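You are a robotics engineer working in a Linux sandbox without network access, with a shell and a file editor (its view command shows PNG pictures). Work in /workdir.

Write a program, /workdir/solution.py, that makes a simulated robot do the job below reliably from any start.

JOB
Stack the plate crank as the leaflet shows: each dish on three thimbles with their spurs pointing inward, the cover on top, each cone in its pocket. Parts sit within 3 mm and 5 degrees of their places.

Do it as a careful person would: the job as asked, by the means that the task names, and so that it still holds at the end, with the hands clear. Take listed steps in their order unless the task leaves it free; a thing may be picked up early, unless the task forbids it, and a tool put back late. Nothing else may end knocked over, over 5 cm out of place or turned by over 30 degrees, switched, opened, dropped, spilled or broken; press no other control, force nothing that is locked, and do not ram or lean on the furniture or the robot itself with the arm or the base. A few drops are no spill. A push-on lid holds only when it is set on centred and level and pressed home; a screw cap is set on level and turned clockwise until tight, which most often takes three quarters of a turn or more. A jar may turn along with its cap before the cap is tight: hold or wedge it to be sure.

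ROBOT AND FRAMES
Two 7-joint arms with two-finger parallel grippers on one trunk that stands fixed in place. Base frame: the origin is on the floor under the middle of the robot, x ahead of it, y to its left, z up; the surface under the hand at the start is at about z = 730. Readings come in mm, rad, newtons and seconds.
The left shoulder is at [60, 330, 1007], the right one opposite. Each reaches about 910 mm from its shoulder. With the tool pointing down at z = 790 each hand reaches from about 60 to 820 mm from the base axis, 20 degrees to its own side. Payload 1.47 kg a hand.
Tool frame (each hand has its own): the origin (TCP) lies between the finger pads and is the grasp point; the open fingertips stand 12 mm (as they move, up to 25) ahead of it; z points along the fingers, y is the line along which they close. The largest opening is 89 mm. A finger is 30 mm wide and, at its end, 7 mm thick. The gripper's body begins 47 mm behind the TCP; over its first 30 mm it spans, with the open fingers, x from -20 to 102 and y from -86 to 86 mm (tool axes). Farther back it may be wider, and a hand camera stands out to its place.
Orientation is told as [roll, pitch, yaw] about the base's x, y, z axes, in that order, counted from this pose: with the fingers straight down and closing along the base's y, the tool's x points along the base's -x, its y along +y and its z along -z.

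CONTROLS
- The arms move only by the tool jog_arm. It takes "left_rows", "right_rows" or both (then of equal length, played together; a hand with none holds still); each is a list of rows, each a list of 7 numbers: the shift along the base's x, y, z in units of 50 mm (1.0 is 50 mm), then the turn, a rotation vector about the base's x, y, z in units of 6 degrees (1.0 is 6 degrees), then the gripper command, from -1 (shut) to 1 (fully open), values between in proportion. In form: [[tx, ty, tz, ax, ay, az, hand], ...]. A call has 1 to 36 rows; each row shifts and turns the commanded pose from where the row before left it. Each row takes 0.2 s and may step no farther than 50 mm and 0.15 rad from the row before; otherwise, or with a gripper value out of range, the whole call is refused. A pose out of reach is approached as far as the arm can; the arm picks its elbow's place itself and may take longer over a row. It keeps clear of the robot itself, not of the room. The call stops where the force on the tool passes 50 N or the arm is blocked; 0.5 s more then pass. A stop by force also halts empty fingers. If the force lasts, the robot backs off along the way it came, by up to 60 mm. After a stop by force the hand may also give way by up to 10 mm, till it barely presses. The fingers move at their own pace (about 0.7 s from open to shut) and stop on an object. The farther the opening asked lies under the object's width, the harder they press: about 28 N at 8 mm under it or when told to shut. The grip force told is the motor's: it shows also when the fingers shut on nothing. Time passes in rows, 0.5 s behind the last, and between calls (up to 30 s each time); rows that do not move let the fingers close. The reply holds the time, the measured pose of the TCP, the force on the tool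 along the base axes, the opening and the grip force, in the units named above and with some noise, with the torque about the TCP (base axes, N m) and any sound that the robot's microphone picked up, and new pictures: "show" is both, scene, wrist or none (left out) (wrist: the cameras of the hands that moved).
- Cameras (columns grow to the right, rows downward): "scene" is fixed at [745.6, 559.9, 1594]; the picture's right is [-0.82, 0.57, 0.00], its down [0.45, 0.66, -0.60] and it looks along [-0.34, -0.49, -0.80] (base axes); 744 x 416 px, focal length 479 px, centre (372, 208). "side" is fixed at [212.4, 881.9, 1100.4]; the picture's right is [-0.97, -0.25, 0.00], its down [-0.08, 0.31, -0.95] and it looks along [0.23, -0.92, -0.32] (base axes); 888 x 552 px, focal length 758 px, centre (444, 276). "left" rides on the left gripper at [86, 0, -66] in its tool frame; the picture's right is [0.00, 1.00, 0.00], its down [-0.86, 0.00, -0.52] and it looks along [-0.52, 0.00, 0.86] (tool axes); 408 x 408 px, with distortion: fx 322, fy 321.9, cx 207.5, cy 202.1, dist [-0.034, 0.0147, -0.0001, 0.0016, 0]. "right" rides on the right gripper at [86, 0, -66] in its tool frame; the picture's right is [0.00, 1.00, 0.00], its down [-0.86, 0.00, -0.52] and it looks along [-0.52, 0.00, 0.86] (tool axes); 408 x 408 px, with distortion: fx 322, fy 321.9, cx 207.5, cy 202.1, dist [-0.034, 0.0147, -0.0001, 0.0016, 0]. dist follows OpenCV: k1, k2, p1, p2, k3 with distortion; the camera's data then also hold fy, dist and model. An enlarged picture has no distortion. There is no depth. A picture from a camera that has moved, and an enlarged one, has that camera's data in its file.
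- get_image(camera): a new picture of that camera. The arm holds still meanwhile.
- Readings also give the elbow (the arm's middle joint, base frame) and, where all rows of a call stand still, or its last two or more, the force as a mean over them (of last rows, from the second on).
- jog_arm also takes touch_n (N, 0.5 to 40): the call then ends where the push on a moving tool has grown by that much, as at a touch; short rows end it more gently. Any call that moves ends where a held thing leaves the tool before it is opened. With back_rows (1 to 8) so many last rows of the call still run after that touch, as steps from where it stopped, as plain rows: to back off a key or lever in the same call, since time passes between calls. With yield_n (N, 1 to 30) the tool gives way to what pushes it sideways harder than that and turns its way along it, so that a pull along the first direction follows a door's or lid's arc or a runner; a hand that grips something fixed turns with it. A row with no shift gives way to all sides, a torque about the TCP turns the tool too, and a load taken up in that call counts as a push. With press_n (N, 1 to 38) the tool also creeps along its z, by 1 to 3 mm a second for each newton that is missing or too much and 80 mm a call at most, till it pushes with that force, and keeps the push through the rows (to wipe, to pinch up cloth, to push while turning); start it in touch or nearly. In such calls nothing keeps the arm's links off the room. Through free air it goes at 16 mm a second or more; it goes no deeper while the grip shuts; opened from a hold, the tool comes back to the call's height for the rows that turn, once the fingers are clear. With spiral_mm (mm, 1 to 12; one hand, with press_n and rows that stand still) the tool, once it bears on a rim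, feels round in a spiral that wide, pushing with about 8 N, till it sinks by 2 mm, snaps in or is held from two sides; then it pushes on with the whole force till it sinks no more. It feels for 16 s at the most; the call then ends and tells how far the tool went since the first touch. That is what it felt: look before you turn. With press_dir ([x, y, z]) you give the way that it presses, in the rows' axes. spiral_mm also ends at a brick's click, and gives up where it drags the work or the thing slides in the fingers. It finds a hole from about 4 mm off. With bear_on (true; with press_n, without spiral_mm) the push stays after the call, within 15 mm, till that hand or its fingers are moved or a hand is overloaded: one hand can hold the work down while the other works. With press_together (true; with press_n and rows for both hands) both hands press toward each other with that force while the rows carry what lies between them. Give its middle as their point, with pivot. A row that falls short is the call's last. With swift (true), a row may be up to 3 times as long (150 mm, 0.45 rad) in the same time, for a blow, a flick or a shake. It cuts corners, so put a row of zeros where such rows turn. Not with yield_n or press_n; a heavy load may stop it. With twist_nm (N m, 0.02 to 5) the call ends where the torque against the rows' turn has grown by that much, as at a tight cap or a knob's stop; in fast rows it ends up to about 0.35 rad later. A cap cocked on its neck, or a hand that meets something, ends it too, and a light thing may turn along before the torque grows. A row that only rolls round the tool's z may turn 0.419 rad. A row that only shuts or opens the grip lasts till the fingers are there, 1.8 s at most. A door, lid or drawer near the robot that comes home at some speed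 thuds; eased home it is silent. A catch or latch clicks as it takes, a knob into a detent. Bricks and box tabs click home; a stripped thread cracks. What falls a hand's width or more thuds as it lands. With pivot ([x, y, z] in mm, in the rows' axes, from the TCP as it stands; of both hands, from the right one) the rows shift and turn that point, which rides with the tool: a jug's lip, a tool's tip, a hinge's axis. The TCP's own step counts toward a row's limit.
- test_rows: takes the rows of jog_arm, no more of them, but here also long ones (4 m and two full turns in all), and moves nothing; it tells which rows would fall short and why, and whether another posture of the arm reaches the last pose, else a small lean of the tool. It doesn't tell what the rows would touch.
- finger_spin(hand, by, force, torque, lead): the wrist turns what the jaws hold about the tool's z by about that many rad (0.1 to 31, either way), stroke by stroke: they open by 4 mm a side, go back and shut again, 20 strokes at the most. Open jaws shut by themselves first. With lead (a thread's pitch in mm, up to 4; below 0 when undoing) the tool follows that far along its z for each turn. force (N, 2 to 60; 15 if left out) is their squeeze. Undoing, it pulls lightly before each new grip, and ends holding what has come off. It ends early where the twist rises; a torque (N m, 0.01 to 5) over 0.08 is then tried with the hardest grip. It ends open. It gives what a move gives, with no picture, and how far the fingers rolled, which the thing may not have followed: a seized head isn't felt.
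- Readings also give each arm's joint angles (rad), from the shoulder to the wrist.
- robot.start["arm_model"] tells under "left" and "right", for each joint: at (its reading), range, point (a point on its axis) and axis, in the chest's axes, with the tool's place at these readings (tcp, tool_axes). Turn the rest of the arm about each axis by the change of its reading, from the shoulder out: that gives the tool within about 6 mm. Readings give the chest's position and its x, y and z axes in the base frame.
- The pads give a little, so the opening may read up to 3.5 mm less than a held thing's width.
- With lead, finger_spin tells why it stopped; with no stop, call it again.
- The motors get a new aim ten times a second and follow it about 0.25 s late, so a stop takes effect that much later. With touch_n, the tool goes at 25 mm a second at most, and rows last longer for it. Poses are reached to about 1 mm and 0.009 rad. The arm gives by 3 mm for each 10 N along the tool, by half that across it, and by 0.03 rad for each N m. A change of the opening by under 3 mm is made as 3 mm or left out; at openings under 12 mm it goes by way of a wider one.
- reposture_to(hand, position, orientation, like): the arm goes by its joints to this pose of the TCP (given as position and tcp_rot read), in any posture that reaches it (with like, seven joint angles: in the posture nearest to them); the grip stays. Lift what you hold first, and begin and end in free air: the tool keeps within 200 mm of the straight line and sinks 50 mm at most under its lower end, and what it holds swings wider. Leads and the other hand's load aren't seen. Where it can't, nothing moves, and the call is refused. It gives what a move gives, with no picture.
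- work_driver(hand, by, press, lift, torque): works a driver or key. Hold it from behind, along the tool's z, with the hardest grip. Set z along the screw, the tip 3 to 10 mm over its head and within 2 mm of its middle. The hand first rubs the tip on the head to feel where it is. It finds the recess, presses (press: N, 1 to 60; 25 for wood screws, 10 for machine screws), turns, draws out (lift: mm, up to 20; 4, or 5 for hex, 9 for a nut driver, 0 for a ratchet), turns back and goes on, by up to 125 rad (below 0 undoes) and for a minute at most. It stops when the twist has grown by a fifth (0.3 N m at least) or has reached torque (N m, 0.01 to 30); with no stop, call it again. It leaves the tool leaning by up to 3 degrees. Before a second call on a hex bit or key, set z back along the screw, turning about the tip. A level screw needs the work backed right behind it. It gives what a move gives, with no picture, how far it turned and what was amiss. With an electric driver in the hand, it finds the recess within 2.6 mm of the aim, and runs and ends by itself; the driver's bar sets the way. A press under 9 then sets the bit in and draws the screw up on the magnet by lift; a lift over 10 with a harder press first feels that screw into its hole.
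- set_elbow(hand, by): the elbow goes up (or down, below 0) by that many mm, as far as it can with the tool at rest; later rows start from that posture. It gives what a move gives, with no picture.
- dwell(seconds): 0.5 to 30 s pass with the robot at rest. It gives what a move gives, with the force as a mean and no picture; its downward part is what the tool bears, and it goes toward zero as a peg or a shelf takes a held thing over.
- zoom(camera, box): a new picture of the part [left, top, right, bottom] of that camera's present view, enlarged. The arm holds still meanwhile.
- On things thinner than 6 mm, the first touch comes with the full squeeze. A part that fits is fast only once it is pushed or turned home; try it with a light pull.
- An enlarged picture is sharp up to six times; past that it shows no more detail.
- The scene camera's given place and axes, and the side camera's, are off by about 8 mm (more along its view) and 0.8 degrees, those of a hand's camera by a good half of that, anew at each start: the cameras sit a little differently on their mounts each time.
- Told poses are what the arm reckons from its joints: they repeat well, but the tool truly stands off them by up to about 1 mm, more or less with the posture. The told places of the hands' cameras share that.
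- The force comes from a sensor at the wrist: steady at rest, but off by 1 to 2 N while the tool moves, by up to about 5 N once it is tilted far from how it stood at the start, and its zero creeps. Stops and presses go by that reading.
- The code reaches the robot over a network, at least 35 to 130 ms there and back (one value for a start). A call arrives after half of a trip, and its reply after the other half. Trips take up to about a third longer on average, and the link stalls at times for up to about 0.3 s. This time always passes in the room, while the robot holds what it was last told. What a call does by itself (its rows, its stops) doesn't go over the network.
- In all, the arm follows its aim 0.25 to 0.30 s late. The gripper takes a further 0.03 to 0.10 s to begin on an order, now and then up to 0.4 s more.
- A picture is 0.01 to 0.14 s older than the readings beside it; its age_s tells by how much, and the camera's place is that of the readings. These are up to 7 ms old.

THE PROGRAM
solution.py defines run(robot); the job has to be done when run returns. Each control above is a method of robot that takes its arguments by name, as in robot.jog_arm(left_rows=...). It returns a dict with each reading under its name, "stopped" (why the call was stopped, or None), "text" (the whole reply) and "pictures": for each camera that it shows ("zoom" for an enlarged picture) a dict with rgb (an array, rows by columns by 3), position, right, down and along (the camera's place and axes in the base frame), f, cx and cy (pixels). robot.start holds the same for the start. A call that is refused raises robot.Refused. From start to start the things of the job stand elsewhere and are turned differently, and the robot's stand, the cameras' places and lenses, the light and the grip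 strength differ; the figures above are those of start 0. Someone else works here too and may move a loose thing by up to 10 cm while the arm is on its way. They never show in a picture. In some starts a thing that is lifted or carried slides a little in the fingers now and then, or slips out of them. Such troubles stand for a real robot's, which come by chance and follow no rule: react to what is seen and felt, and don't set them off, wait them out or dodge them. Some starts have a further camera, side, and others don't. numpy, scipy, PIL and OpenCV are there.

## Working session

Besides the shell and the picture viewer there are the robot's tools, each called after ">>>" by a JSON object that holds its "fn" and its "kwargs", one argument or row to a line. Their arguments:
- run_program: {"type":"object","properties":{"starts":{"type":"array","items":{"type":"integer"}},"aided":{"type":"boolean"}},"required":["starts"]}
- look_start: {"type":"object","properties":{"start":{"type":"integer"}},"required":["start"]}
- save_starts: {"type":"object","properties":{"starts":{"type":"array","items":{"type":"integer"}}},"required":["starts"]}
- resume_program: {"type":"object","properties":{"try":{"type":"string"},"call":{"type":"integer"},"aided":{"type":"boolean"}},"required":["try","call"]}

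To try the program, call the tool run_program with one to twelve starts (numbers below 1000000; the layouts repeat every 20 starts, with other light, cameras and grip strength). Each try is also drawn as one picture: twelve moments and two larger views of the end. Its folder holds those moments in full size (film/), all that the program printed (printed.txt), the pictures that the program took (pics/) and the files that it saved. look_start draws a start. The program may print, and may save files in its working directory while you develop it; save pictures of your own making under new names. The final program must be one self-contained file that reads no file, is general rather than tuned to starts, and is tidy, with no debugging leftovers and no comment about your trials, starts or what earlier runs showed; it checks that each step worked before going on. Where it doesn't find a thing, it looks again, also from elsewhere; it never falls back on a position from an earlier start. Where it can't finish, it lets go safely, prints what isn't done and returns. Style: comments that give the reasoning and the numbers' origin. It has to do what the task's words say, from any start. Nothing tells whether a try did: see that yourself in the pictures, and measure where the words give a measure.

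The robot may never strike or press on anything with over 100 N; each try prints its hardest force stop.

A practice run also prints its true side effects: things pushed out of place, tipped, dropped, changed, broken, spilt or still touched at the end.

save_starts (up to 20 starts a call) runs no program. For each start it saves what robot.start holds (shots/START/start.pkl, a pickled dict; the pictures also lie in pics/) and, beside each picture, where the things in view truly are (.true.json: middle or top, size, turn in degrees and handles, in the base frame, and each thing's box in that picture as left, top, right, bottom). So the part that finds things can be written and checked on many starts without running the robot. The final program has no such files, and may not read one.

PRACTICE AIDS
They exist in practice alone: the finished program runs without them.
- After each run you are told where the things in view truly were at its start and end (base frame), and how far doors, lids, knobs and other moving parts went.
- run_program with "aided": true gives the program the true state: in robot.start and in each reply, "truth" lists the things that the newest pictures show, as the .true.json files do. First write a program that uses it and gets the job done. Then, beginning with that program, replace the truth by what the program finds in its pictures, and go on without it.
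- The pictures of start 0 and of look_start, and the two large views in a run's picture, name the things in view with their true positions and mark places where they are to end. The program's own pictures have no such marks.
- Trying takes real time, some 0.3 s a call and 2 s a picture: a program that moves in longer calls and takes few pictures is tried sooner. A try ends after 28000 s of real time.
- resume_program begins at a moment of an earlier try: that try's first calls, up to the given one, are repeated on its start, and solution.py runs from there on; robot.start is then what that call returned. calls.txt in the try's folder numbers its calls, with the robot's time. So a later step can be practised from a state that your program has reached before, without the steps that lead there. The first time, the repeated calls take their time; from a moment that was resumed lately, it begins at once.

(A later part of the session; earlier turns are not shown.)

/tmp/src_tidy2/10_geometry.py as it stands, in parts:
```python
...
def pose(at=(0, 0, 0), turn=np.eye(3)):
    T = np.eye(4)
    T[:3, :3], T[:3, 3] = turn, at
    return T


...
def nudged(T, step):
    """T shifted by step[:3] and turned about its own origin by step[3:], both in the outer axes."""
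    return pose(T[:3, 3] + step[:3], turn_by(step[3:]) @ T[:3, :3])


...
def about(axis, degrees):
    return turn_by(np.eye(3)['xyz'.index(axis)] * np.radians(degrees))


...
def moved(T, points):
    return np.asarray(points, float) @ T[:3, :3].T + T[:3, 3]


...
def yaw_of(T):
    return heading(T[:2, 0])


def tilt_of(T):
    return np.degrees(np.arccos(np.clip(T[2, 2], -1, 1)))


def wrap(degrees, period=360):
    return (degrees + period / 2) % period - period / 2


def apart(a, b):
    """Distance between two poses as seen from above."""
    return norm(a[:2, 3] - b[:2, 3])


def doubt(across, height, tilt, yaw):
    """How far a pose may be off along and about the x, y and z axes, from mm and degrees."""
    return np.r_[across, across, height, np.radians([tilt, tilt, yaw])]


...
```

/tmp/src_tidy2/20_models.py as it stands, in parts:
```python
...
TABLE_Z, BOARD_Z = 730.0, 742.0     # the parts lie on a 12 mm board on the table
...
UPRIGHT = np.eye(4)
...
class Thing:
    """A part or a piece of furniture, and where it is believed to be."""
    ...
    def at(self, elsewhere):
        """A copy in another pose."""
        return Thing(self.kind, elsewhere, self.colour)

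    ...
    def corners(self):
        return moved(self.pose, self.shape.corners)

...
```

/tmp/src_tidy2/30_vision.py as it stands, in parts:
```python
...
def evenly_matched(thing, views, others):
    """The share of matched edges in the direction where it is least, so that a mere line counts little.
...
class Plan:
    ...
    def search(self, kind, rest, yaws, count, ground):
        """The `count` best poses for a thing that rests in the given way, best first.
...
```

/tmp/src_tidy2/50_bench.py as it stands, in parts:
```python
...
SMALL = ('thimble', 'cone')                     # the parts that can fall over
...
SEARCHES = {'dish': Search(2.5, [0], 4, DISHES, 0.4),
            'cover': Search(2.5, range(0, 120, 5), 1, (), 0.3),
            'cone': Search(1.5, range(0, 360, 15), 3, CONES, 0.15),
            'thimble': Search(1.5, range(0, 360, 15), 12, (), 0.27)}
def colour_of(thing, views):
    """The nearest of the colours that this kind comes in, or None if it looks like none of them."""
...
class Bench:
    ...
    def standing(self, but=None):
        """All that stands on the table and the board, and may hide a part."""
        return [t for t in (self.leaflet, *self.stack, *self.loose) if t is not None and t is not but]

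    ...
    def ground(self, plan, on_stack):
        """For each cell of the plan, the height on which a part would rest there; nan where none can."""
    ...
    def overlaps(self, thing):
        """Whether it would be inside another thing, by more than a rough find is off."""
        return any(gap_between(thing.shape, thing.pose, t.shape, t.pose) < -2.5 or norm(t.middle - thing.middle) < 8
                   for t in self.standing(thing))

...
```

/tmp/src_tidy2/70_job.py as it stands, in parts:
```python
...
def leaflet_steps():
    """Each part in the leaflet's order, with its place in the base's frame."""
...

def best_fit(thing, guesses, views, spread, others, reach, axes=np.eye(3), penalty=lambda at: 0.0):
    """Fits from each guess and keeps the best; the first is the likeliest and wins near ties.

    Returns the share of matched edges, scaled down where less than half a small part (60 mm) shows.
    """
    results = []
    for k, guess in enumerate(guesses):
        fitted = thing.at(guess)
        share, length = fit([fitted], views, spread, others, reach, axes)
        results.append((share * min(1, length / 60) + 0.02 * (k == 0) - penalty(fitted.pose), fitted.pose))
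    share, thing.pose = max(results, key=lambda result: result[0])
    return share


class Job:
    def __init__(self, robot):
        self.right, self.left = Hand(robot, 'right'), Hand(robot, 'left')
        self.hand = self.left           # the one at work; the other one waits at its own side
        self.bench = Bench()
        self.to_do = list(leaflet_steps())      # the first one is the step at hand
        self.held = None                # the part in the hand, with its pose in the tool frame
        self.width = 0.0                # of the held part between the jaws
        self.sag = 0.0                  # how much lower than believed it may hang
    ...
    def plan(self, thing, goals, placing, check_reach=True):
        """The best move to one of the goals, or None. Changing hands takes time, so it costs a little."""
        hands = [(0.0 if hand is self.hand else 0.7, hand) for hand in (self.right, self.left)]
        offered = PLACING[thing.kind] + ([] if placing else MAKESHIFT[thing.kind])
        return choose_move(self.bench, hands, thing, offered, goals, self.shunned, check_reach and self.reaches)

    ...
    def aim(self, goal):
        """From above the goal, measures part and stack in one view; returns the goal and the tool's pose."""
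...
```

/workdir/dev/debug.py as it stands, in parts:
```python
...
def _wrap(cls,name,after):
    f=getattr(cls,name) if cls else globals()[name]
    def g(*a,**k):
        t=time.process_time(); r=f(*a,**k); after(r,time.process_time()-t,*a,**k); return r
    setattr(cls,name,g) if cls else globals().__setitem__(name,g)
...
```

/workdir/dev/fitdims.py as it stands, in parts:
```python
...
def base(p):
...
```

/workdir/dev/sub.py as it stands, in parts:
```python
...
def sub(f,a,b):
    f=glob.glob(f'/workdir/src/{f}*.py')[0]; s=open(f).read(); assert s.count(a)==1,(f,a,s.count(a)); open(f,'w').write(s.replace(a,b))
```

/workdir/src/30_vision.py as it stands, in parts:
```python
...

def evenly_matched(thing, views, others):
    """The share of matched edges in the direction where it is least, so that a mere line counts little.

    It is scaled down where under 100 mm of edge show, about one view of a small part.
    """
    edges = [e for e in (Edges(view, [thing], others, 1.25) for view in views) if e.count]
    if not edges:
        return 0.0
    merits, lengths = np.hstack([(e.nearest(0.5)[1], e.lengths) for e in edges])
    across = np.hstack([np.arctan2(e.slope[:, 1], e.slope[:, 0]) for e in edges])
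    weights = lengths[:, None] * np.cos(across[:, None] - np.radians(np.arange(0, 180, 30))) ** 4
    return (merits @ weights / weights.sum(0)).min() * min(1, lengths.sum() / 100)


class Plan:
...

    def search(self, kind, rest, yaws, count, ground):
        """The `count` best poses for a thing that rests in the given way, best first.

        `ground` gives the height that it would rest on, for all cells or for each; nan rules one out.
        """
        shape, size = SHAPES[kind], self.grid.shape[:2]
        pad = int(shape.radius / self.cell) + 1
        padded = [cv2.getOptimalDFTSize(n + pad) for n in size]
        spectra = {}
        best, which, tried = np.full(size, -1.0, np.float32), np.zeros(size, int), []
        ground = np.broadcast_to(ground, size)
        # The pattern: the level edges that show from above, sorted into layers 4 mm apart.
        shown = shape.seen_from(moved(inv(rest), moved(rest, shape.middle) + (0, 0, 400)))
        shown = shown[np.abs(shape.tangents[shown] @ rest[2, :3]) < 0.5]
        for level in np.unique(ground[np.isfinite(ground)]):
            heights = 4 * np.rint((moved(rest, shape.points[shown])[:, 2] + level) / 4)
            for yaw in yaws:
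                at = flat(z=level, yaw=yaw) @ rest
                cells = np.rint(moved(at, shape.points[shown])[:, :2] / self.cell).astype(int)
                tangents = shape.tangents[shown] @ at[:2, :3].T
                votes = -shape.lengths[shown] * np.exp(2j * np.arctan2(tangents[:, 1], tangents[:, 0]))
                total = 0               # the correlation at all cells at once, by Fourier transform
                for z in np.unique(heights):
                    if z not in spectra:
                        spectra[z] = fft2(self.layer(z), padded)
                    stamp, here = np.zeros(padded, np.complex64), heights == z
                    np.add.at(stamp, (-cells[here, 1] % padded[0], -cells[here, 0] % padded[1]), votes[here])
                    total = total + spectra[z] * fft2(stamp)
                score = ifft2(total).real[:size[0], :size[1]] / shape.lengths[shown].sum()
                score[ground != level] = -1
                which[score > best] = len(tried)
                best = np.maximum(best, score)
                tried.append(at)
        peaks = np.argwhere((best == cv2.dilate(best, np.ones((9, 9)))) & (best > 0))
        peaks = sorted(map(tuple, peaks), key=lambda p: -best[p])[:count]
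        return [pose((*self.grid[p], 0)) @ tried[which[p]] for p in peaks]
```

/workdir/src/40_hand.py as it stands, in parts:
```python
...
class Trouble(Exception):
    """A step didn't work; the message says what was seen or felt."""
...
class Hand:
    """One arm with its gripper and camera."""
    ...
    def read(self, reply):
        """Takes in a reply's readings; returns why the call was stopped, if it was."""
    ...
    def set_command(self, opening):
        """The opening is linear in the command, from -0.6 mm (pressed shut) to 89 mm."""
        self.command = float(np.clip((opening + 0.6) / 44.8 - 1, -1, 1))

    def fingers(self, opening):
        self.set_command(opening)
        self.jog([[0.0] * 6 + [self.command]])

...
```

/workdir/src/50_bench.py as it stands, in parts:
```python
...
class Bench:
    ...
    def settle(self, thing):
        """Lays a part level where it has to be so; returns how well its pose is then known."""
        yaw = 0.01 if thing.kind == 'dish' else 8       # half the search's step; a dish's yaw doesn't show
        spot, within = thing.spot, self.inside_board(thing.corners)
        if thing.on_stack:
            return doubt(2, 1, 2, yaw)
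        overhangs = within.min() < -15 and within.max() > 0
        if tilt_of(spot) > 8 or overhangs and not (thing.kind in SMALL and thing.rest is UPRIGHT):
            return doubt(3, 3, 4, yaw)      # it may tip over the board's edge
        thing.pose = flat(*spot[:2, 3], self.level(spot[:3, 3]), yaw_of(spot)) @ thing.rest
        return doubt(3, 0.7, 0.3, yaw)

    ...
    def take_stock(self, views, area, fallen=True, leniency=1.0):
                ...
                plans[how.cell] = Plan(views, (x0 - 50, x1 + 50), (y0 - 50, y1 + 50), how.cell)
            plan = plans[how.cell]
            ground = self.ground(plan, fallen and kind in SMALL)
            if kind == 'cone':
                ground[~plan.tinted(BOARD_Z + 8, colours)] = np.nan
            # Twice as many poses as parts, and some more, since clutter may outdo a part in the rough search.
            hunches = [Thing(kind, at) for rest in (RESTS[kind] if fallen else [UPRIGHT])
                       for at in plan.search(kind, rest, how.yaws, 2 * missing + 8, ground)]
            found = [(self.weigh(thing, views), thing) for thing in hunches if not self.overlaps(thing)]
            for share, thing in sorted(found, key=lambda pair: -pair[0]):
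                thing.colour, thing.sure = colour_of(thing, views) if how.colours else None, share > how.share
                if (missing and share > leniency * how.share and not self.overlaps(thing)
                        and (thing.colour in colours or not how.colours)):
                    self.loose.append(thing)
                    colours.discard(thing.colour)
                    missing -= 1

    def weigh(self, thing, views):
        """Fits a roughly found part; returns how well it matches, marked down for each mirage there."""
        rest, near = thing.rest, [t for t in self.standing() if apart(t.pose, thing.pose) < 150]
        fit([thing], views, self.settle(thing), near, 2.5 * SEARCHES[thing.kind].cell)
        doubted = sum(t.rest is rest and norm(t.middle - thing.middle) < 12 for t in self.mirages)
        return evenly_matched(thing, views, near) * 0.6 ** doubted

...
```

View /workdir/pics/a.png

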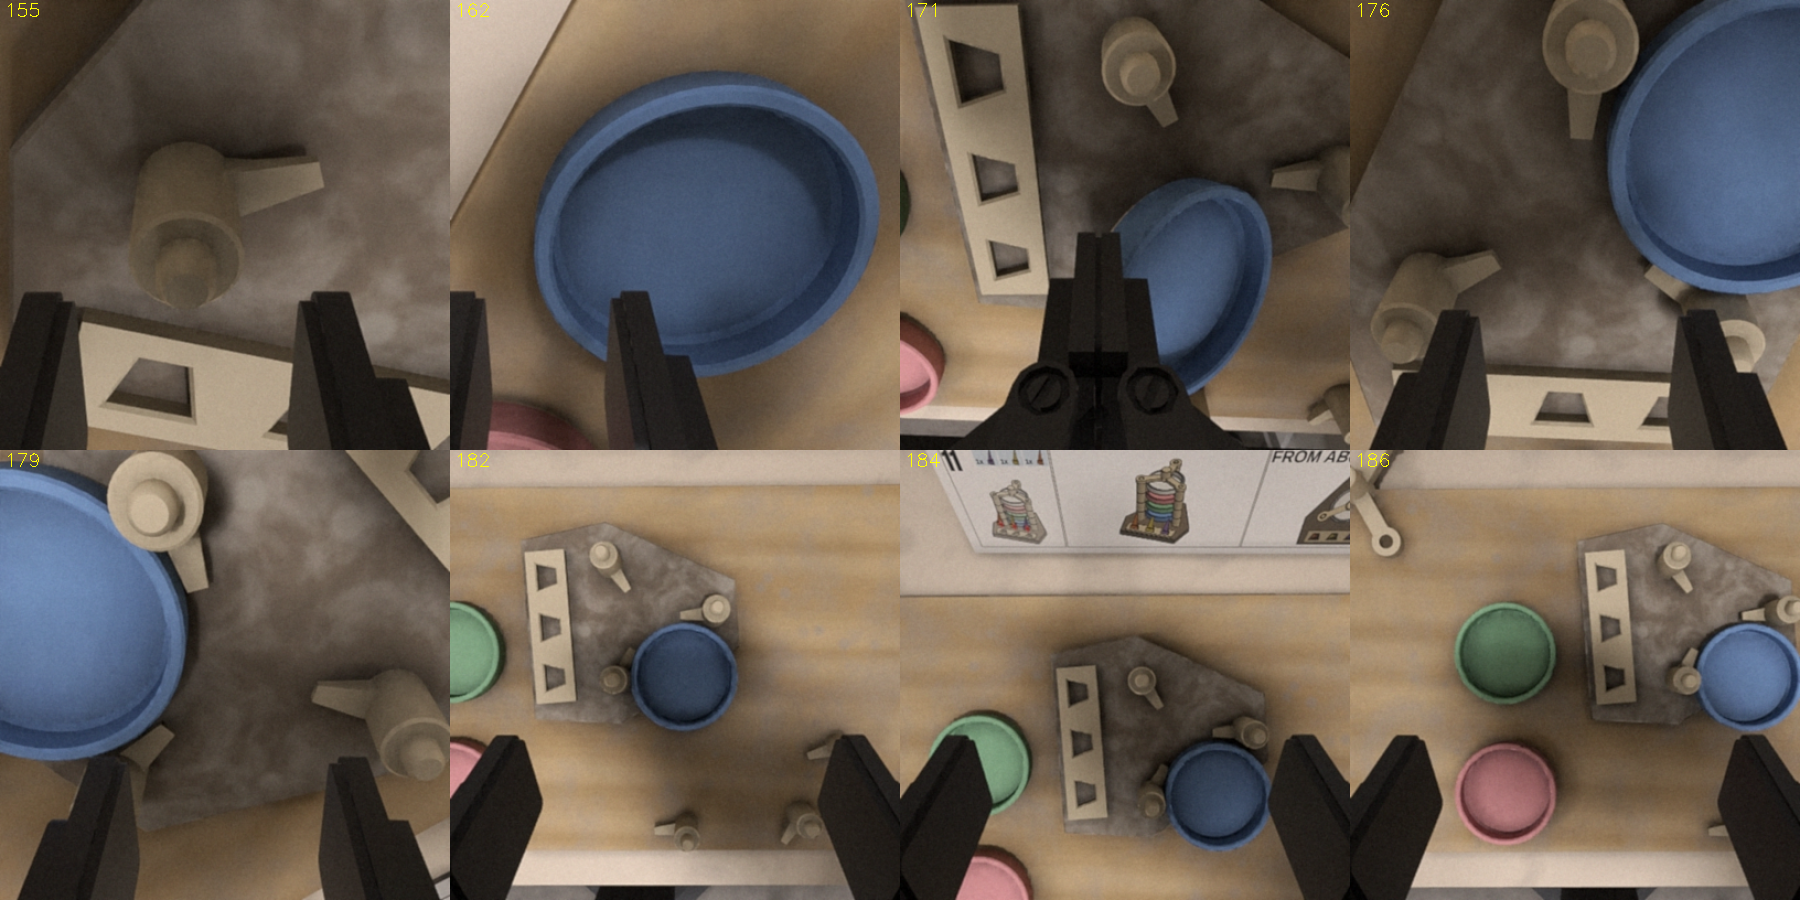

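```bash
cd /workdir; cat dev/faults.py; ls runs | wc -l; grep -H -i -E "left the|leaves|no longer|slip|properly in the fingers|shifted too far|keeps shifting" runs/0[12]*/printed.txt runs/03*/printed.txt | cut -c1-220; for d in runs/0[123]*; do n=$(wc -l < $d/calls.txt); [ $n -gt 400 ] && echo -n "$(basename $d) "; done
```

```text
# ======== development only: provoked faults ========
_all=list(leaflet_steps())
FAULTS=[]
def leaflet_steps():
    for k,f in PLAN:
        FAULTS[:]=[]; t=_all[k]
        if t.kind=='cover': t=t.at(flat(z=PLATE_TOP+TIER))
        t.faults=list(f); yield t
_ds=Job.do_step
def _do(job,w): FAULTS[:]=w.faults; _d('#### step',w,w.faults); return _ds(job,w)
Job.do_step=_do
_put=Job.put
def _fput(job,goal):
    if not FAULTS: return _put(job,goal)
    f=FAULTS.pop(0); h=job.hand
    if f[0]=='drop':   # ('drop', share of the way, extra tilt)
        tool=lifted(goal@inv(job.held.pose),HOVER); a=lifted(h.pose,tool[2,3]-h.pose[2,3]+10); h.move(a)
        mid=h.path(h.aim,lifted(tool,10),[f[1]])[0]; mid=mid@pose(turn=about('y',f[2])); h.move(mid,exact=False); h.fingers(job.width+20); h.fingers(0); raise Trouble('dropped on purpose')
    if f[0]=='slip':   # ('slip', height, dx): aim, then let go from there
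        seat,tool=job.aim(goal); h.move(pose((f[2],0,0))@lifted(tool,f[1])); h.fingers(job.width+8); h.fingers(0); raise Trouble('slipped on purpose')
    if f[0]=='catch':   # ('catch', height): let it stand on the board, grip it higher up, and lift
        h.move(lifted(h.pose,-24)); h.fingers(job.width+8); h.move(lifted(h.pose,f[1])); h.fingers(0); h.move(lifted(h.pose,30)); raise Trouble('caught on purpose')
    if f[0]=='indish':
        at=job.bench.base.pose@flat(f[1],0,PLATE_TOP+SPUR_TOP+30); at[:3,:3]=goal[:3,:3]; job.travel(at@inv(job.held.pose)); h.fingers(job.width+8); h.move(lifted(h.pose,40)); h.fingers(0); raise Trouble('into the dish on purpose')
    if f[0]=='misset':
        return _put(job,goal@flat(f[1],0,0,f[2]))
Job.put=_fput
_do2=Job.do_step
def _do3(job,w):
    for f in [f for f in w.faults if f[0]=='shiftbase']:
        w.faults.remove(f); job.bench.move_stack(nudged(job.bench.base.pose,np.r_[f[1],f[2],0,0,0,np.radians(f[3])]))
    return _do2(job,w)
Job.do_step=_do3
113
runs/012_start1/printed.txt:[464] Trying again: the orange cone has shifted too far in the fingers.
runs/012_start1/printed.txt:[546] Trying again: the orange cone has shifted too far in the fingers.
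runs/012_start1/printed.txt:[626] Trying again: the orange cone has shifted too far in the fingers.
runs/019_start44/printed.txt:[371] Trying again: the orange cone has shifted too far in the fingers.
runs/019_start44/printed.txt:[389] Trying again: the orange cone has shifted too far in the fingers.
runs/019_start44/printed.txt:[406] Trying again: the orange cone has shifted too far in the fingers.
runs/019_start51/printed.txt:[347] Trying again: the left hand ended 1 mm from its goal (stopped in row 2 (left hand): the held thing left the tool; the commanded pose is now the measured one).
runs/019_start58/printed.txt:[429] Trying again: the yellow cone has shifted too far in the fingers.
runs/019_start58/printed.txt:[448] Trying again: the yellow cone has shifted too far in the fingers.
runs/019_start58/printed.txt:[467] Trying again: the yellow cone has shifted too far in the fingers.
runs/019_start58/printed.txt:[486] Trying again: the yellow cone has shifted too far in the fingers.
runs/019_start58/printed.txt:[505] Trying again: the yellow cone has shifted too far in the fingers.
runs/019_start58/printed.txt:[524] Trying again: the yellow cone has shifted too far in the fingers.
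runs/019_start58/printed.txt:[543] Trying again: the yellow cone has shifted too far in the fingers.
runs/019_start58/printed.txt:[562] Trying again: the yellow cone has shifted too far in the fingers.
runs/019_start58/printed.txt:[581] Trying again: the yellow cone has shifted too far in the fingers.
runs/019_start58/printed.txt:[600] Trying again: the yellow cone has shifted too far in the fingers.
runs/019_start58/printed.txt:[619] Trying again: the yellow cone has shifted too far in the fingers.
runs/022_start5/printed.txt:[325] Trying again: the right hand ended 2 mm from its goal (stopped in row 2 (right hand): the held thing left the tool; the commanded pose is now the measured one).
runs/023_start40/printed.txt:[171] Trying again: the blue dish doesn't show properly in the fingers.
runs/023_start50/printed.txt:[399] Trying again: the left hand ended 40 mm from its goal (stopped in row 4 (left hand): the held thing left the tool; the commanded pose is now the measured one).
runs/023_start52/printed.txt:[364] Trying again: the left hand ended 1 mm from its goal (stopped in row 2 (left hand): the held thing left the tool; the commanded pose is now the measured one).
runs/025_start8/printed.txt:[129] Trying again: the purple cone left the fingers.
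runs/026_start61/printed.txt:[214] Trying again: the right hand ended 0 mm from its goal (stopped in row 2 (right hand): the held thing left the tool; the commanded pose is now the measured one).
runs/027_start3/printed.txt:[196] Trying again: the right hand ended 1 mm from its goal (stopped in row 2 (right hand): the held thing left the tool; the commanded pose is now the measured one).
runs/028_start0/printed.txt:[87] Trying again: slipped on purpose.
runs/028_start0/printed.txt:[141] Trying again: slipped on purpose.
runs/028_start0/printed.txt:[214] Trying again: slipped on purpose.
runs/028_start0/printed.txt:[306] Trying again: slipped on purpose.
runs/028_start0/printed.txt:[361] Trying again: slipped on purpose.
runs/028_start0/printed.txt:[396] Trying again: slipped on purpose.
runs/028_start3/printed.txt:[92] Trying again: slipped on purpose.
runs/028_start3/printed.txt:[146] Trying again: slipped on purpose.
runs/028_start3/printed.txt:[194] Trying again: slipped on purpose.
runs/028_start3/printed.txt:[275] Trying again: slipped on purpose.
runs/028_start3/printed.txt:[330] Trying again: slipped on purpose.
runs/028_start3/printed.txt:[384] Trying again: slipped on purpose.
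runs/028_start7/printed.txt:[87] Trying again: slipped on purpose.
runs/028_start7/printed.txt:[144] Trying again: slipped on purpose.
runs/028_start7/printed.txt:[215] Trying again: slipped on purpose.
runs/028_start7/printed.txt:[293] Trying again: slipped on purpose.
runs/028_start7/printed.txt:[347] Trying again: slipped on purpose.
runs/029_start0/printed.txt:[123] Trying again: slipped on purpose.
runs/029_start0/printed.txt:[162] Trying again: slipped on purpose.
runs/029_start0/printed.txt:[282] Trying again: slipped on purpose.
runs/029_start3/printed.txt:[130] Trying again: slipped on purpose.
runs/029_start8/printed.txt:[151] Trying again: slipped on purpose.
runs/030_start71/printed.txt:Trying again: the left hand ended 30 mm from its goal (stopped in row 4 (left hand): the held thing left the tool; the commanded pose is now the measured one).
runs/030_start8/printed.txt:Trying again: the right hand ended 1 mm from its goal (stopped in row 2 (right hand): the held thing left the tool; the commanded pose is now the measured one).
runs/030_start8/printed.txt:Trying again: the right hand ended 79 mm from its goal (stopped in row 7 (right hand): the held thing left the tool; the commanded pose is now the measured one).
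runs/034_start43/printed.txt:[424] Trying again: the yellow cone has shifted too far in the fingers.
runs/035_start107/printed.txt:Trying again: the blue dish doesn't show properly in the fingers.
012_start1 013_start1 018_start1 018_start2 018_start3 019_start42 019_start44 019_start46 019_start47 019_start51 019_start58 022_start5 023_start40 023_start43 023_start50 023_start52 023_start64 023_start66 023_start67 023_start78 024_start41 024_start45 024_start48 024_start49 024_start53 024_start54 024_start55 024_start56 024_start57 024_start59 026_start60 026_start61 026_start62 026_start63 026_start65 026_start68 026_start69 026_start70 026_start88 026_start89 027_start0 027_start3 027_start7 028_start0 028_start3 028_start7 030_start71 030_start8 031_start72 031_start73 031_start74 031_start75 032_start76 032_start77 034_start43 034_start60 034_start61 034_start76 035_start100 035_start101 035_start102 035_start103 035_start104 035_start105 035_start106 035_start108 035_start109 
```

```bash
cd /workdir; for r in 019_start51 022_start5 023_start40 023_start50 023_start52 026_start61 027_start3; do echo "== $r"; grep -B7 -A4 -E "left the tool|properly in" runs/$r/debug.txt | grep -v -E "measure_stack|short" | cut -c1-210 | head -16; done
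```

```text
== 019_start51
[337 523s]   fingers 18 18.4 [ 0.3  0.1 -0.3]
[339 524s]   check v67 white dish q0.89 (547.2,-74.9,856.8) y166.0 t0.3 d(0.2,-0.7,-0.4|0.2,-0.3,-0.0) n1
[340 524s] plan cover (661.3,188.8,742.4) y1.3 t0.2 left cost 0.3 to (546.5,-74.1,878.0) y-73.9 t0.0 L0/0 w24 az-30 lean0 at[ 0.  0. 36.] tw -16/-64 0.1s
[343 529s]   sight v68 cover q0.75 (661.1,188.7,742.3) y1.2 t0.0 d(-0.2,-0.1,0.3|0.0,0.0,-0.1) n1
[345 533s]   feel False d(0.2,-0.1,0.4|-0.1,-0.1,0.1) [ 0.3  0.2 -0.2] 40.4
[346 534s]   fingers 0 25.6 [ 0.   0.4 -0.2]
[347 535s] STOP stopped in row 2 (left hand): the held thing left the tool; the commanded pose is now the measured one [([661.5, 189.6, 802.6], 0.0)]
[347 535s] !! Trying again: the left hand ended 1 mm from its goal (stopped in row 2 (left hand): the held thing left the tool; the commanded pose is now the measured one).
[354 542s] stock 1s orange cone [ 631. -472.  742.], yellow cone [ 711. -394.  742.], purple cone [ 704. -266.  742.], cover [662. 188. 742.]
[355 542s] plan cover (661.8,188.0,742.1) y4.3 t0.1 left cost 0.3 to (546.5,-74.1,878.0) y-73.9 t0.0 L0/0 w24 az-30 lean0 at[ 0.  0. 36.] tw -12/-64 0.1s
[358 546s]   sight v72 cover q0.75 (661.5,188.0,742.3) y4.5 t0.1 d(-0.3,0.1,0.3|0.1,0.1,0.2) n1
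[360 551s]   feel False d(-0.4,-0.9,0.6|-0.0,-0.2,-0.0) [ 0.1  0.3 -0.3] 40.8
== 022_start5
[305 476s] !! Trying again: dropped on purpose.
[313 483s] stock 5s yellow cone [ 560. -492.  742.], thimble [ 231. -475.  742.], pink dish [302.  97. 742.], white dish [424. 336. 741.], green dish [415. 106. 742.], purple cone [ 545. -258.  742.], orange co
[314 483s] plan orange cone (395.7,-344.5,750.8) y87.2 t89.8 right cost 10.3 to (399.6,-235.0,742.0) y180.0 t0.0 L35/55 w9.5 az-180 lean55 at[23. -0. 45.] tw -81/-17 0.6s
[315 483s] plan orange cone (399.6,-235.0,742.0) y180.0 t0.0 right cost 2.5 to (295.4,-41.8,758.0) y-179.7 t0.0 L0/0 w21 az163 lean0 at[ 5.  1. 32.] tw -33/-68 1.8s
[319 518s]   sight v65 orange cone q0.84 (394.8,-344.6,750.1) y25.8 t90.0 d(-0.9,-0.0,0.1|-0.0,0.0,-0.1) n9
[323 525s]   feel False d(-0.5,0.4,0.6|-0.1,0.2,0.1) [-1.8  1.1  0.5] 23.5
[324 526s]   fingers 0 9.2 [-1.5  1.   0.9]
[325 527s] STOP stopped in row 2 (right hand): the held thing left the tool; the commanded pose is now the measured one [([392.7, -389.4, 797.1], 0.0)]
[325 527s] !! Trying again: the right hand ended 2 mm from its goal (stopped in row 2 (right hand): the held thing left the tool; the commanded pose is now the measured one).
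[333 536s] stock 3s yellow cone [ 560. -492.  742.], thimble [ 231. -475.  742.], pink dish [302.  97. 742.], white dish [424. 336. 741.], green dish [415. 106. 742.], purple cone [ 545. -258.  742.], thimble [
[334 536s] plan orange cone (396.1,-335.0,750.5) y-1.4 t89.9 right cost 10.6 to (399.6,-235.0,742.0) y150.0 t0.0 L35/55 w9.5 az-107 lean55 at[ 7. 22. 45.] tw -83/29 0.6s
[335 536s] plan orange cone (399.6,-235.0,742.0) y150.0 t0.0 right cost 2.5 to (295.4,-41.8,758.0) y-179.7 t0.0 L0/0 w21 az-163 lean0 at[ 5. -1. 32.] tw -29/-34 1.9s
[340 570s]   sight v69 orange cone q0.82 (396.1,-334.6,750.0) y-1.8 t90.0 d(-0.0,0.4,-0.1|-0.0,0.0,-0.4) n9
== 023_start40
[158 252s] plan blue dish (382.1,320.0,740.5) y-0.0 t0.3 left cost 2.1 to (482.8,-35.9,767.0) y-60.6 t0.0 L0/0 w8 az90 lean0 at[41.  0. 32.] tw -37/72 0.5s
[163 259s]   sight v33 blue dish q0.92 (381.7,320.2,741.2) y-135.0 t0.2 d(-0.4,0.2,-0.8|0.2,-0.0,-0.0) n1
[165 263s]   feel False d(0.2,0.1,0.7|-0.3,-0.2,-0.0) [0.4 0.5 0. ] 24.9
[166 264s]   fingers 0 7.2 [0.6 0.1 0. ]
[171 271s]   measure_held v34 blue dish q0.19 (484.2,-33.8,810.1) y-60.5 t2.2 d(2.9,-1.3,2.0|-1.0,2.3,0.0) n1
[171 271s]   measure_held v34 blue dish q0.22 (485.1,-34.7,799.5) y-60.5 t1.9 d(3.3,-0.1,12.6|-0.4,2.1,0.0) n27
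[171 271s]   measure_held v34 blue dish q0.30 (485.1,-34.7,799.4) y-60.5 t1.8 d(-0.0,-0.0,0.1|-0.3,-0.1,-0.0) n1
[171 271s] !! Trying again: the blue dish doesn't show properly in the fingers.
[176 283s] STOP stopped in row 10 (left hand): the force on the tool changed by as much as was asked; the commanded pose now lies on the row's line, as far along as the tool got [([429.8, -175.6, 781.1], 7.2)]
[176 283s]   feel True d(0.1,-0.6,11.1|0.2,0.0,-0.3) [0.4 0.1 0.4] 7.2
[177 284s]   fingers 18 18.4 [ 0.2  0.4 -0.1]
[179 285s] plan blue dish (451.9,-210.0,742.0) y120.0 t0.0 left cost 1.0 to (482.8,-35.9,767.0) y59.4 t0.0 L0/0 w8 az-90 lean0 at[41.  0. 32.] tw 84/6 0.3s
== 023_start50
[388 602s]   fingers 18 18.4 [-1.5 -0.1  0.7]
[390 604s]   check v76 white dish q0.89 (470.4,-10.1,857.0) y179.1 t0.2 d(0.1,-0.5,-0.4|0.1,-0.2,0.0) n1
[391 604s] plan cover (607.0,279.7,737.0) y106.6 t9.5 left cost 0.1 to (469.9,-9.2,878.0) y59.0 t0.0 L9/0 w24 az-105 lean0 at[ 0.  0. 36.] tw 7/-6 0.1s
[394 609s]   sight v77 cover q0.74 (606.4,279.3,737.8) y106.7 t9.4 d(-0.6,-0.5,0.9|-0.8,0.1,0.1) n1
[396 613s]   feel False d(-0.2,0.3,0.5|0.0,0.4,-0.1) [-1.9 -0.2  0.4] 40.3
[397 614s]   fingers 0 25.6 [-1.8  0.1  0.6]
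[399 617s] STOP stopped in row 4 (left hand): the held thing left the tool; the commanded pose is now the measured one [([611.8, 277.8, 918.6], 0.0)]
[399 617s] !! Trying again: the left hand ended 40 mm from its goal (stopped in row 4 (left hand): the held thing left the tool; the commanded pose is now the measured one).
[406 623s] stock 1s purple cone [534. -81. 743.], orange cone [ 320. -435.  742.], yellow cone [ 360. -437.  742.], cover [611. 280. 737.] t9
[407 623s] plan cover (611.0,280.0,737.0) y110.2 t8.7 left cost 0.1 to (469.9,-9.2,878.0) y179.0 t0.0 L9/0 w24 az-120 lean0 at[ 0.  0. 36.] tw -4/99 0.1s
[410 628s]   sight v81 cover q0.74 (610.0,279.9,737.0) y110.2 t8.9 d(-0.9,-0.1,-0.0|-0.1,0.2,0.0) n1
[412 632s]   feel False d(-0.5,-0.1,0.2|-0.2,0.2,0.2) [-1.5 -0.3  0.9] 40.3
== 023_start52
[351 562s]   fingers 18 18.3 [-0.3 -0.4 -0.4]
[353 563s]   check v66 white dish q0.85 (337.7,-110.9,856.8) y146.7 t0.1 d(0.4,1.0,-0.0|0.0,-0.1,-0.0) n1
[356 568s] plan cover (604.3,165.0,733.1) y41.3 t1.7 left cost 0.7 to (337.3,-111.8,878.0) y-93.5 t0.0 L2/0 w24 az-45 lean0 at[ 0.  0. 36.] tw 13/-81 0.2s
[360 575s]   sight v67 cover q0.67 (604.3,163.8,736.7) y41.1 t8.8 d(-0.0,-1.2,3.6|-4.9,5.3,-0.2) n1
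[362 579s]   feel False d(0.3,0.1,0.4|0.0,0.2,0.0) [0.3 0.1 0. ] 40.3
[363 580s]   fingers 0 25.5 [ 0.4 -0.1 -0.1]
[364 582s] STOP stopped in row 2 (left hand): the held thing left the tool; the commanded pose is now the measured one [([607.7, 167.8, 797.3], 0.0)]
[364 582s] !! Trying again: the left hand ended 1 mm from its goal (stopped in row 2 (left hand): the held thing left the tool; the commanded pose is now the measured one).
[371 589s] stock 1s orange cone [ 538. -440.  743.], yellow cone [ 536. -511.  742.], purple cone [ 581. -512.  730.], cover [606. 164. 736.] t9
[372 589s] plan cover (605.8,163.6,736.1) y39.3 t8.5 left cost 0.1 to (337.3,-111.8,878.0) y-93.5 t0.0 L9/0 w24 az-45 lean0 at[ 0.  0. 36.] tw 11/-81 0.1s
[375 593s]   sight v71 cover q0.69 (605.2,162.7,736.4) y39.3 t8.7 d(-0.6,-0.8,0.3|-0.2,0.1,0.0) n1
[377 598s]   feel False d(0.4,0.1,0.4|-0.1,0.1,-0.1) [0.6 0.  0.1] 40.9
== 026_start61
[202 325s]   fingers 32 32.8 [-0.5 -0.3  0.5]
[204 326s]   check v43 thimble q0.73 (392.1,-9.9,787.5) y122.3 t0.3 d(0.3,0.2,0.0|0.3,-0.2,0.2) n1
[205 326s] plan green dish (416.0,204.8,741.3) y0.0 t0.4 right cost 1.2 to (360.9,39.2,797.0) y2.2 t0.0 L0/0 w8 az90 lean0 at[41.  0. 32.] tw -23/45 0.5s
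[210 332s]   sight v44 green dish q0.92 (414.3,205.1,741.7) y-60.0 t0.0 d(-1.6,0.3,-0.3|-0.0,0.0,-0.0) n1
[212 337s]   feel False d(0.3,-0.3,0.4|-0.2,0.1,-0.2) [-0.1 -0.4  0.4] 24.9
[213 338s]   fingers 0 7.3 [ 0.  -0.8  0.5]
[214 339s] STOP stopped in row 2 (right hand): the held thing left the tool; the commanded pose is now the measured one [([435.4, 169.2, 799.3], 0.0)]
[214 339s] !! Trying again: the right hand ended 0 mm from its goal (stopped in row 2 (right hand): the held thing left the tool; the commanded pose is now the measured one).
[221 346s] stock 1s white dish [415. 364. 741.], purple cone [ 557. -171.  743.], yellow cone [ 418. -359.  743.], orange cone [ 506. -302.  743.], thimble [ 286. -376.  743.], thimble [ 484. -373.  743.], thim
[222 346s] plan green dish (414.5,201.8,741.6) y0.0 t0.1 right cost 1.1 to (360.9,39.2,797.0) y122.2 t0.0 L0/0 w8 az-90 lean0 at[41.  0. 32.] tw 62/-23 0.3s
[226 355s]   sight v48 green dish q0.92 (413.5,201.5,741.7) y-150.0 t0.1 d(-1.0,-0.3,-0.3|-0.1,-0.1,0.0) n1
[228 359s]   feel False d(-0.1,0.4,0.7|-0.0,-0.3,0.0) [-0.2 -0.4  0.3] 24.4
== 027_start3
[174 283s] !! Trying again: dropped on purpose.
[182 292s] stock 1s blue dish [382. 235. 741.], white dish [528. 219. 741.], cover [704. 174. 735.] t8, purple cone [ 598. -281.  742.], yellow cone [ 582. -486.  743.], orange cone [ 436. -421.  742.], thimble
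[183 292s] plan thimble (438.1,-113.5,769.2) y-15.8 t88.8 right cost 7.6 to (607.4,-32.4,742.0) y30.0 t0.0 L27/62 w22 az74 lean62 at[ -6. -20.  33.] tw 41/77 0.2s
[184 292s] plan thimble (607.4,-32.4,742.0) y30.0 t0.0 right cost 0.4 to (411.2,-120.6,758.0) y25.9 t0.0 L0/0 w22 az-30 lean0 at[ 0.  0. 37.] tw -29/-35 0.1s
[190 307s]   sight v38 thimble q0.66 (437.5,-113.7,769.4) y-16.2 t90.0 d(-0.6,-0.2,0.2|-0.7,1.7,-0.1) n13
[194 316s]   feel False d(0.5,-0.0,0.5|0.1,-0.1,-0.1) [-0.3  0.1 -0.7] 36.4
[195 316s]   fingers 0 22.0 [-0.2  0.1 -0.6]
[196 318s] STOP stopped in row 2 (right hand): the held thing left the tool; the commanded pose is now the measured one [([447.5, -82.3, 815.0], 0.0)]
[196 318s] !! Trying again: the right hand ended 1 mm from its goal (stopped in row 2 (right hand): the held thing left the tool; the commanded pose is now the measured one).
[204 326s] stock 1s blue dish [382. 235. 741.], white dish [528. 219. 741.], cover [704. 174. 735.] t8, purple cone [ 598. -281.  742.], yellow cone [ 582. -486.  743.], orange cone [ 436. -421.  742.], thimble
[205 326s] plan thimble (442.9,-106.8,769.1) y-14.6 t90.8 right cost 9.5 to (607.4,-32.4,742.0) y30.0 t0.0 L36/55 w22 az74 lean55 at[ -6. -20.  32.] tw 43/77 0.3s
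[206 326s] plan thimble (607.4,-32.4,742.0) y30.0 t0.0 right cost 0.4 to (411.2,-120.6,758.0) y25.9 t0.0 L0/0 w22 az-30 lean0 at[ 0.  0. 37.] tw -29/-35 0.1s
[211 340s]   sight v43 thimble q0.69 (442.5,-107.1,769.3) y-14.5 t90.1 d(-0.4,-0.3,0.2|0.8,0.2,-0.1) n13
```

```bash
cd /workdir; cat > dev/drops.py <<'E'

# ======== development only: drops on the way, with the hand moving ========
_all=list(leaflet_steps())
_rng=np.random.default_rng(SEED if 'SEED' in globals() else 0)
FAULTS=[]; _ARM=[None]
_ds=Job.do_step
def _truth(job):
    t=_TRUTH[0] or []
    t=t if isinstance(t,list) else t.get('things',[])
    b=job.bench.base.pose
    out=[]
    for o in t:
        c=moved(inv(b),o['centre'])
        if 'dish' in o['name'] or 'thimble' in o['name'] and norm(c[:2])<130:
            out.append(f"{o['name'][-4:]}({c[0]:.0f},{c[1]:.0f},{c[2]:.0f})"+(f"y{wrap(o['yaw']+90-yaw_of(b),120):.0f}" if 'thimble' in o['name'] else ''))
    _d('  TRUTH',' '.join(out))
def _do(job,w):
    FAULTS[:]=DROPS(job,w); _d('#### step',w,FAULTS); r=_ds(job,w); _truth(job); return r
Job.do_step=_do
_put=Job.put
def _fput(job,goal):
    if FAULTS: _ARM[0]=(job,FAULTS.pop(0),goal@inv(job.held.pose))
    try: return _put(job,goal)
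    finally: _ARM[0]=None
Job.put=_fput
_jog=Hand.jog
def _fjog(h,rows,**k):
    if _ARM[0]:
        job,d,tool=_ARM[0]; at=h.aim[:3,3]+50*np.cumsum(np.array(rows)[:,:3],0)
        hit=np.flatnonzero(norm(at[:,:2]-tool[:2,3],axis=1)<d)
        if len(hit):
            _ARM[0]=None; h.set_command(job.width+12)
            rows=[r if i<=hit[0] else r[:6]+[h.command] for i,r in enumerate(rows+[[0.]*7])][:hit[0]+2]
            _jog(h,rows); h.fingers(0); raise Trouble(f'{job.held} dropped on purpose {d:.0f}')
    return _jog(h,rows,**k)
Hand.jog=_fjog
_wrap(Job,'look_round',lambda r,t,j,*a:_truth(j))
E
cat > /tmp/h1.py <<'E'
def DROPS(job,w):
    import random
    rng=random.Random(int(abs(job.right.told_mount[0,3])*1e3)+int(w.pose[2,3])*7+int(abs(job.bench.base.pose[0,3])*1e3))
    return [rng.uniform(5,170) for _ in range(2)] if w.kind in('dish','cover') else []
E
cat dev/drops.py /tmp/h1.py > /tmp/hook.py; grep -n "centre\|yaw" $(ls shots/0/pics/*scene.true.json) | head -5; head -c 700 $(ls shots/0/pics/*scene.true.json)
```

```text
1:{"time_s": 0.0, "things": [{"name": "crank base", "centre": [467.0, -35.0, 754.0], "size": [180.0, 187.0, 25.0], "yaw": -90.0, "tilt": 0, "foot_top_z": [742.0, 767.0], "box": [277, 166, 376, 238]}, {"name": "kiln thimble", "centre": [376.0, -196.0, 761.0], "size": [22.0, 40.0, 39.0], "yaw": 95.0, "tilt": 0, "foot_top_z": [742.0, 781.0], "box": [310, 140, 326, 155]}, {"name": "kiln thimble", "centre": [453.0, -201.0, 761.0], "size": [22.0, 40.0, 39.0], "yaw": 132.0, "tilt": 0, "foot_top_z": [742.0, 781.0], "box": [283, 153, 294, 169]}, {"name": "kiln thimble", "centre": [541.0, -159.0, 761.0], "size": [22.0, 40.0, 39.0], "yaw": 118.0, "tilt": 0, "foot_top_z": [742.0, 781.0], "box": [256, 180, 272, 196]}, {"name": "glazed dish", "centre": [379.0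, 321.0, 750.0], "size": [90.0, 90.0, 17.0], "yaw": -54.0, "tilt": 0, "foot_top_z": [742.0, 759.0], "box": [434, 283, 482, 329]}, {"name": "kiln thimble", "centre": [352.0, -288.0, 761.0], "size": [22.0, 40.0, 39.0], "yaw": 169.0, "tilt": 0, "foot_top_z": [742.0, 781.0], "box": [303, 115, 313, 131]}, {"name": "kiln thimble", "centre": [592.0, -228.0, 761.0], "size": [22.0, 40.0, 39.0], "yaw": -114.0, "tilt": 0, "foot_top_z": [742.0, 781.0], "box": [223, 168, 241, 184]}, {"name": "kiln thimble", "centre": [469.0, -285.0, 761.0], "size": [22.0, 40.0, 39.0], "yaw": 169.0, "tilt": 0, "foot_top_z": [742.0, 781.0], "box": [262, 135, 273, 151]}, {"name": "glazed dish", "centre": [515.0, 155.0, 750.0], "size": [90.0, 90.0, 17.0], "yaw": -90.0, "tilt": 0, "foot_top_z": [742.0, 759.0], "box": [328, 259, 373, 302]}, {"name": "kiln thimble", "centre": [589.0, -347.0, 761.0], "size": [22.0, 40.0, 39.0], "yaw": 171.0, "tilt": 0, "foot_top_z": [742.0, 781.0], "box": [206, 140, 219, 156]}, {"name": "kiln thimble", "centre": [674.0, -373.0, 761.0], "size": [22.0, 40.0, 39.0], "yaw": -115.0, "tilt": 0, "foot_top_z": [742.0, 781.0], "box": [166, 146, 184, 162]}, {"name": "kiln thimble", "centre": [654.0, -290.0, 761.0], "size": [22.0, 40.0, 39.0], "yaw": 19.0, "tilt": 0, "foot_top_z": [742.0, 781.0], "box": [186, 162, 203, 179]}, {"name": "glazed dish", "centre": [390.0, 155.0, 750.0], "size": [90.0, 90.0, 17.0], "yaw": -90.0, "tilt": 0, "foot_top_z": [742.0, 759.0], "box": [379, 229, 422, 269]}, {"name": "kiln thimble", "centre": [467.0, -356.0, 761.0], "size": [22.0, 40.0, 39.0], "yaw": 71.0, "tilt": 0, "foot_top_z": [742.0, 781.0], "box": [246, 117, 263, 132]}, {"name": "kiln thimble", "centre": [452.0, -415.0, 761.0], "size": [22.0, 40.0, 39.0], "yaw": 115.0, "tilt": 0, "foot_top_z": [742.0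, 781.0], "box": [242, 103, 256, 119]}, {"name": "kiln thimble", "centre": [403.0, -295.0, 761.0], "size": [22.0, 40.0, 39.0], "yaw": 171.0, "tilt": 0, "foot_top_z": [742.0, 781.0], "box": [285, 122, 295, 137]}]}
{"time_s": 0.0, "things": [{"name": "crank base", "centre": [467.0, -35.0, 754.0], "size": [180.0, 187.0, 25.0], "yaw": -90.0, "tilt": 0, "foot_top_z": [742.0, 767.0], "box": [277, 166, 376, 238]}, {"name": "kiln thimble", "centre": [376.0, -196.0, 761.0], "size": [22.0, 40.0, 39.0], "yaw": 95.0, "tilt": 0, "foot_top_z": [742.0, 781.0], "box": [310, 140, 326, 155]}, {"name": "kiln thimble", "centre": [453.0, -201.0, 761.0], "size": [22.0, 40.0, 39.0], "yaw": 132.0, "tilt": 0, "foot_top_z": [742.0, 781.0], "box": [283, 153, 294, 169]}, {"name": "kiln thimble", "centre": [541.0, -159.0, 761.0], "size": [22.0, 40.0, 39.0], "yaw": 118.0, "tilt": 0, "foot_top_z": [742.0, 781.0], "box": [256, 180,
```

```bash
cd /workdir; python3 - <<'E'
exec(open('dev/sub.py').read())
s=open('src/70_job.py').read()
a=s.index('def best_fit('); b=s.index('class Job:')
bf=s[a:b]; open('src/70_job.py','w').write(s[:a]+s[b:])
sub('30','def evenly_matched(',bf+'def evenly_matched(')
sub('30','''        `ground` gives the height that it would rest on, for all cells or for each; nan rules one out.
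''','''        `grounds` give the heights that it may rest on, for all cells or for each; nan rules one out.
''')
sub('30','def search(self, kind, rest, yaws, count, ground):','def search(self, kind, rest, yaws, count, *grounds):')
sub('30','''        ground = np.broadcast_to(ground, size)
''','''        grounds = np.array([np.broadcast_to(ground, size) for ground in grounds])
''')
sub('30','np.unique(ground[np.isfinite(ground)])','np.unique(grounds[np.isfinite(grounds)])')
sub('30','score[ground != level] = -1','score[(grounds != level).all(0)] = -1')
sub('50','if tilt_of(spot) > 8 or','if tilt_of(spot) > 4 or')
sub('50','''            return doubt(3, 3, 4, yaw)      # it may tip over the board's edge
''','''            return doubt(3, 3, 4, yaw)      # it leans on something, or may tip over the board's edge
''')
sub('50','''            found = [(self.weigh(thing, views), thing) for thing in hunches if not self.overlaps(thing)]
''','''            if fallen and kind not in SMALL:
                hunches += self.propped(kind, colours, plan)
            found = [(self.weigh(thing, views), thing) for thing in hunches if not self.overlaps(thing)]
''')
sub('50','''    def weigh(self, thing, views):
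''','''    def propped(self, kind, colours, plan):
        """Hunches for a dish or the cover that has fallen onto other things, at any height up to the stack's.

        Each is fitted from level and from six slants of 17 degrees, about what a thimble under one side gives.
        """
        heights = np.arange(BOARD_Z, max(t.corners[:, 2].max() for t in self.stack) + 8, 8)
        things = [Thing(kind, at) for at in plan.search(kind, UPRIGHT, SEARCHES[kind].yaws, 8, *heights)]
        things = [t for t in things if not colours or colour_of(t, plan.views) in colours]
        slants = [np.zeros(6)] + [np.r_[0, 0, 0, about('z', a) @ (0.3, 0, 0)] for a in range(0, 360, 60)]
        for thing in things:
            guesses = [nudged(thing.pose, slant) for slant in slants]
            best_fit(thing, guesses, plan.views, doubt(4, 6, 8, 4), self.near(thing), 8)
        return things

    def near(self, thing):
        """The things that may hide it from above."""
        return [t for t in self.standing() if apart(t.pose, thing.pose) < 150]

    def weigh(self, thing, views):
''')
sub('50','''        rest, near = thing.rest, [t for t in self.standing() if apart(t.pose, thing.pose) < 150]
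''','''        rest, near = thing.rest, self.near(thing)
''')
E
sed -i "s/out.append(f\"{o\['name'\]\[-4:\]}({c\[0\]:.0f},{c\[1\]:.0f},{c\[2\]:.0f})\"+/out.append(f\"{o['name'][-4:]}({c[0]:.0f},{c[1]:.0f},{c[2]:.0f})\"+(f\"t{o['tilt']:.0f}\" if o['tilt']>2 else '')+/" dev/drops.py; grep -n "out.append" dev/drops.py; cat dev/drops.py /tmp/h1.py > /tmp/hook.py; ./build.sh /tmp/hook.py
```

```text
15:            out.append(f"{o['name'][-4:]}({c[0]:.0f},{c[1]:.0f},{c[2]:.0f})"+(f"t{o['tilt']:.0f}" if o['tilt']>2 else '')+(f"y{wrap(o['yaw']+90-yaw_of(b),120):.0f}" if 'thimble' in o['name'] else ''))
1915 solution.py
```

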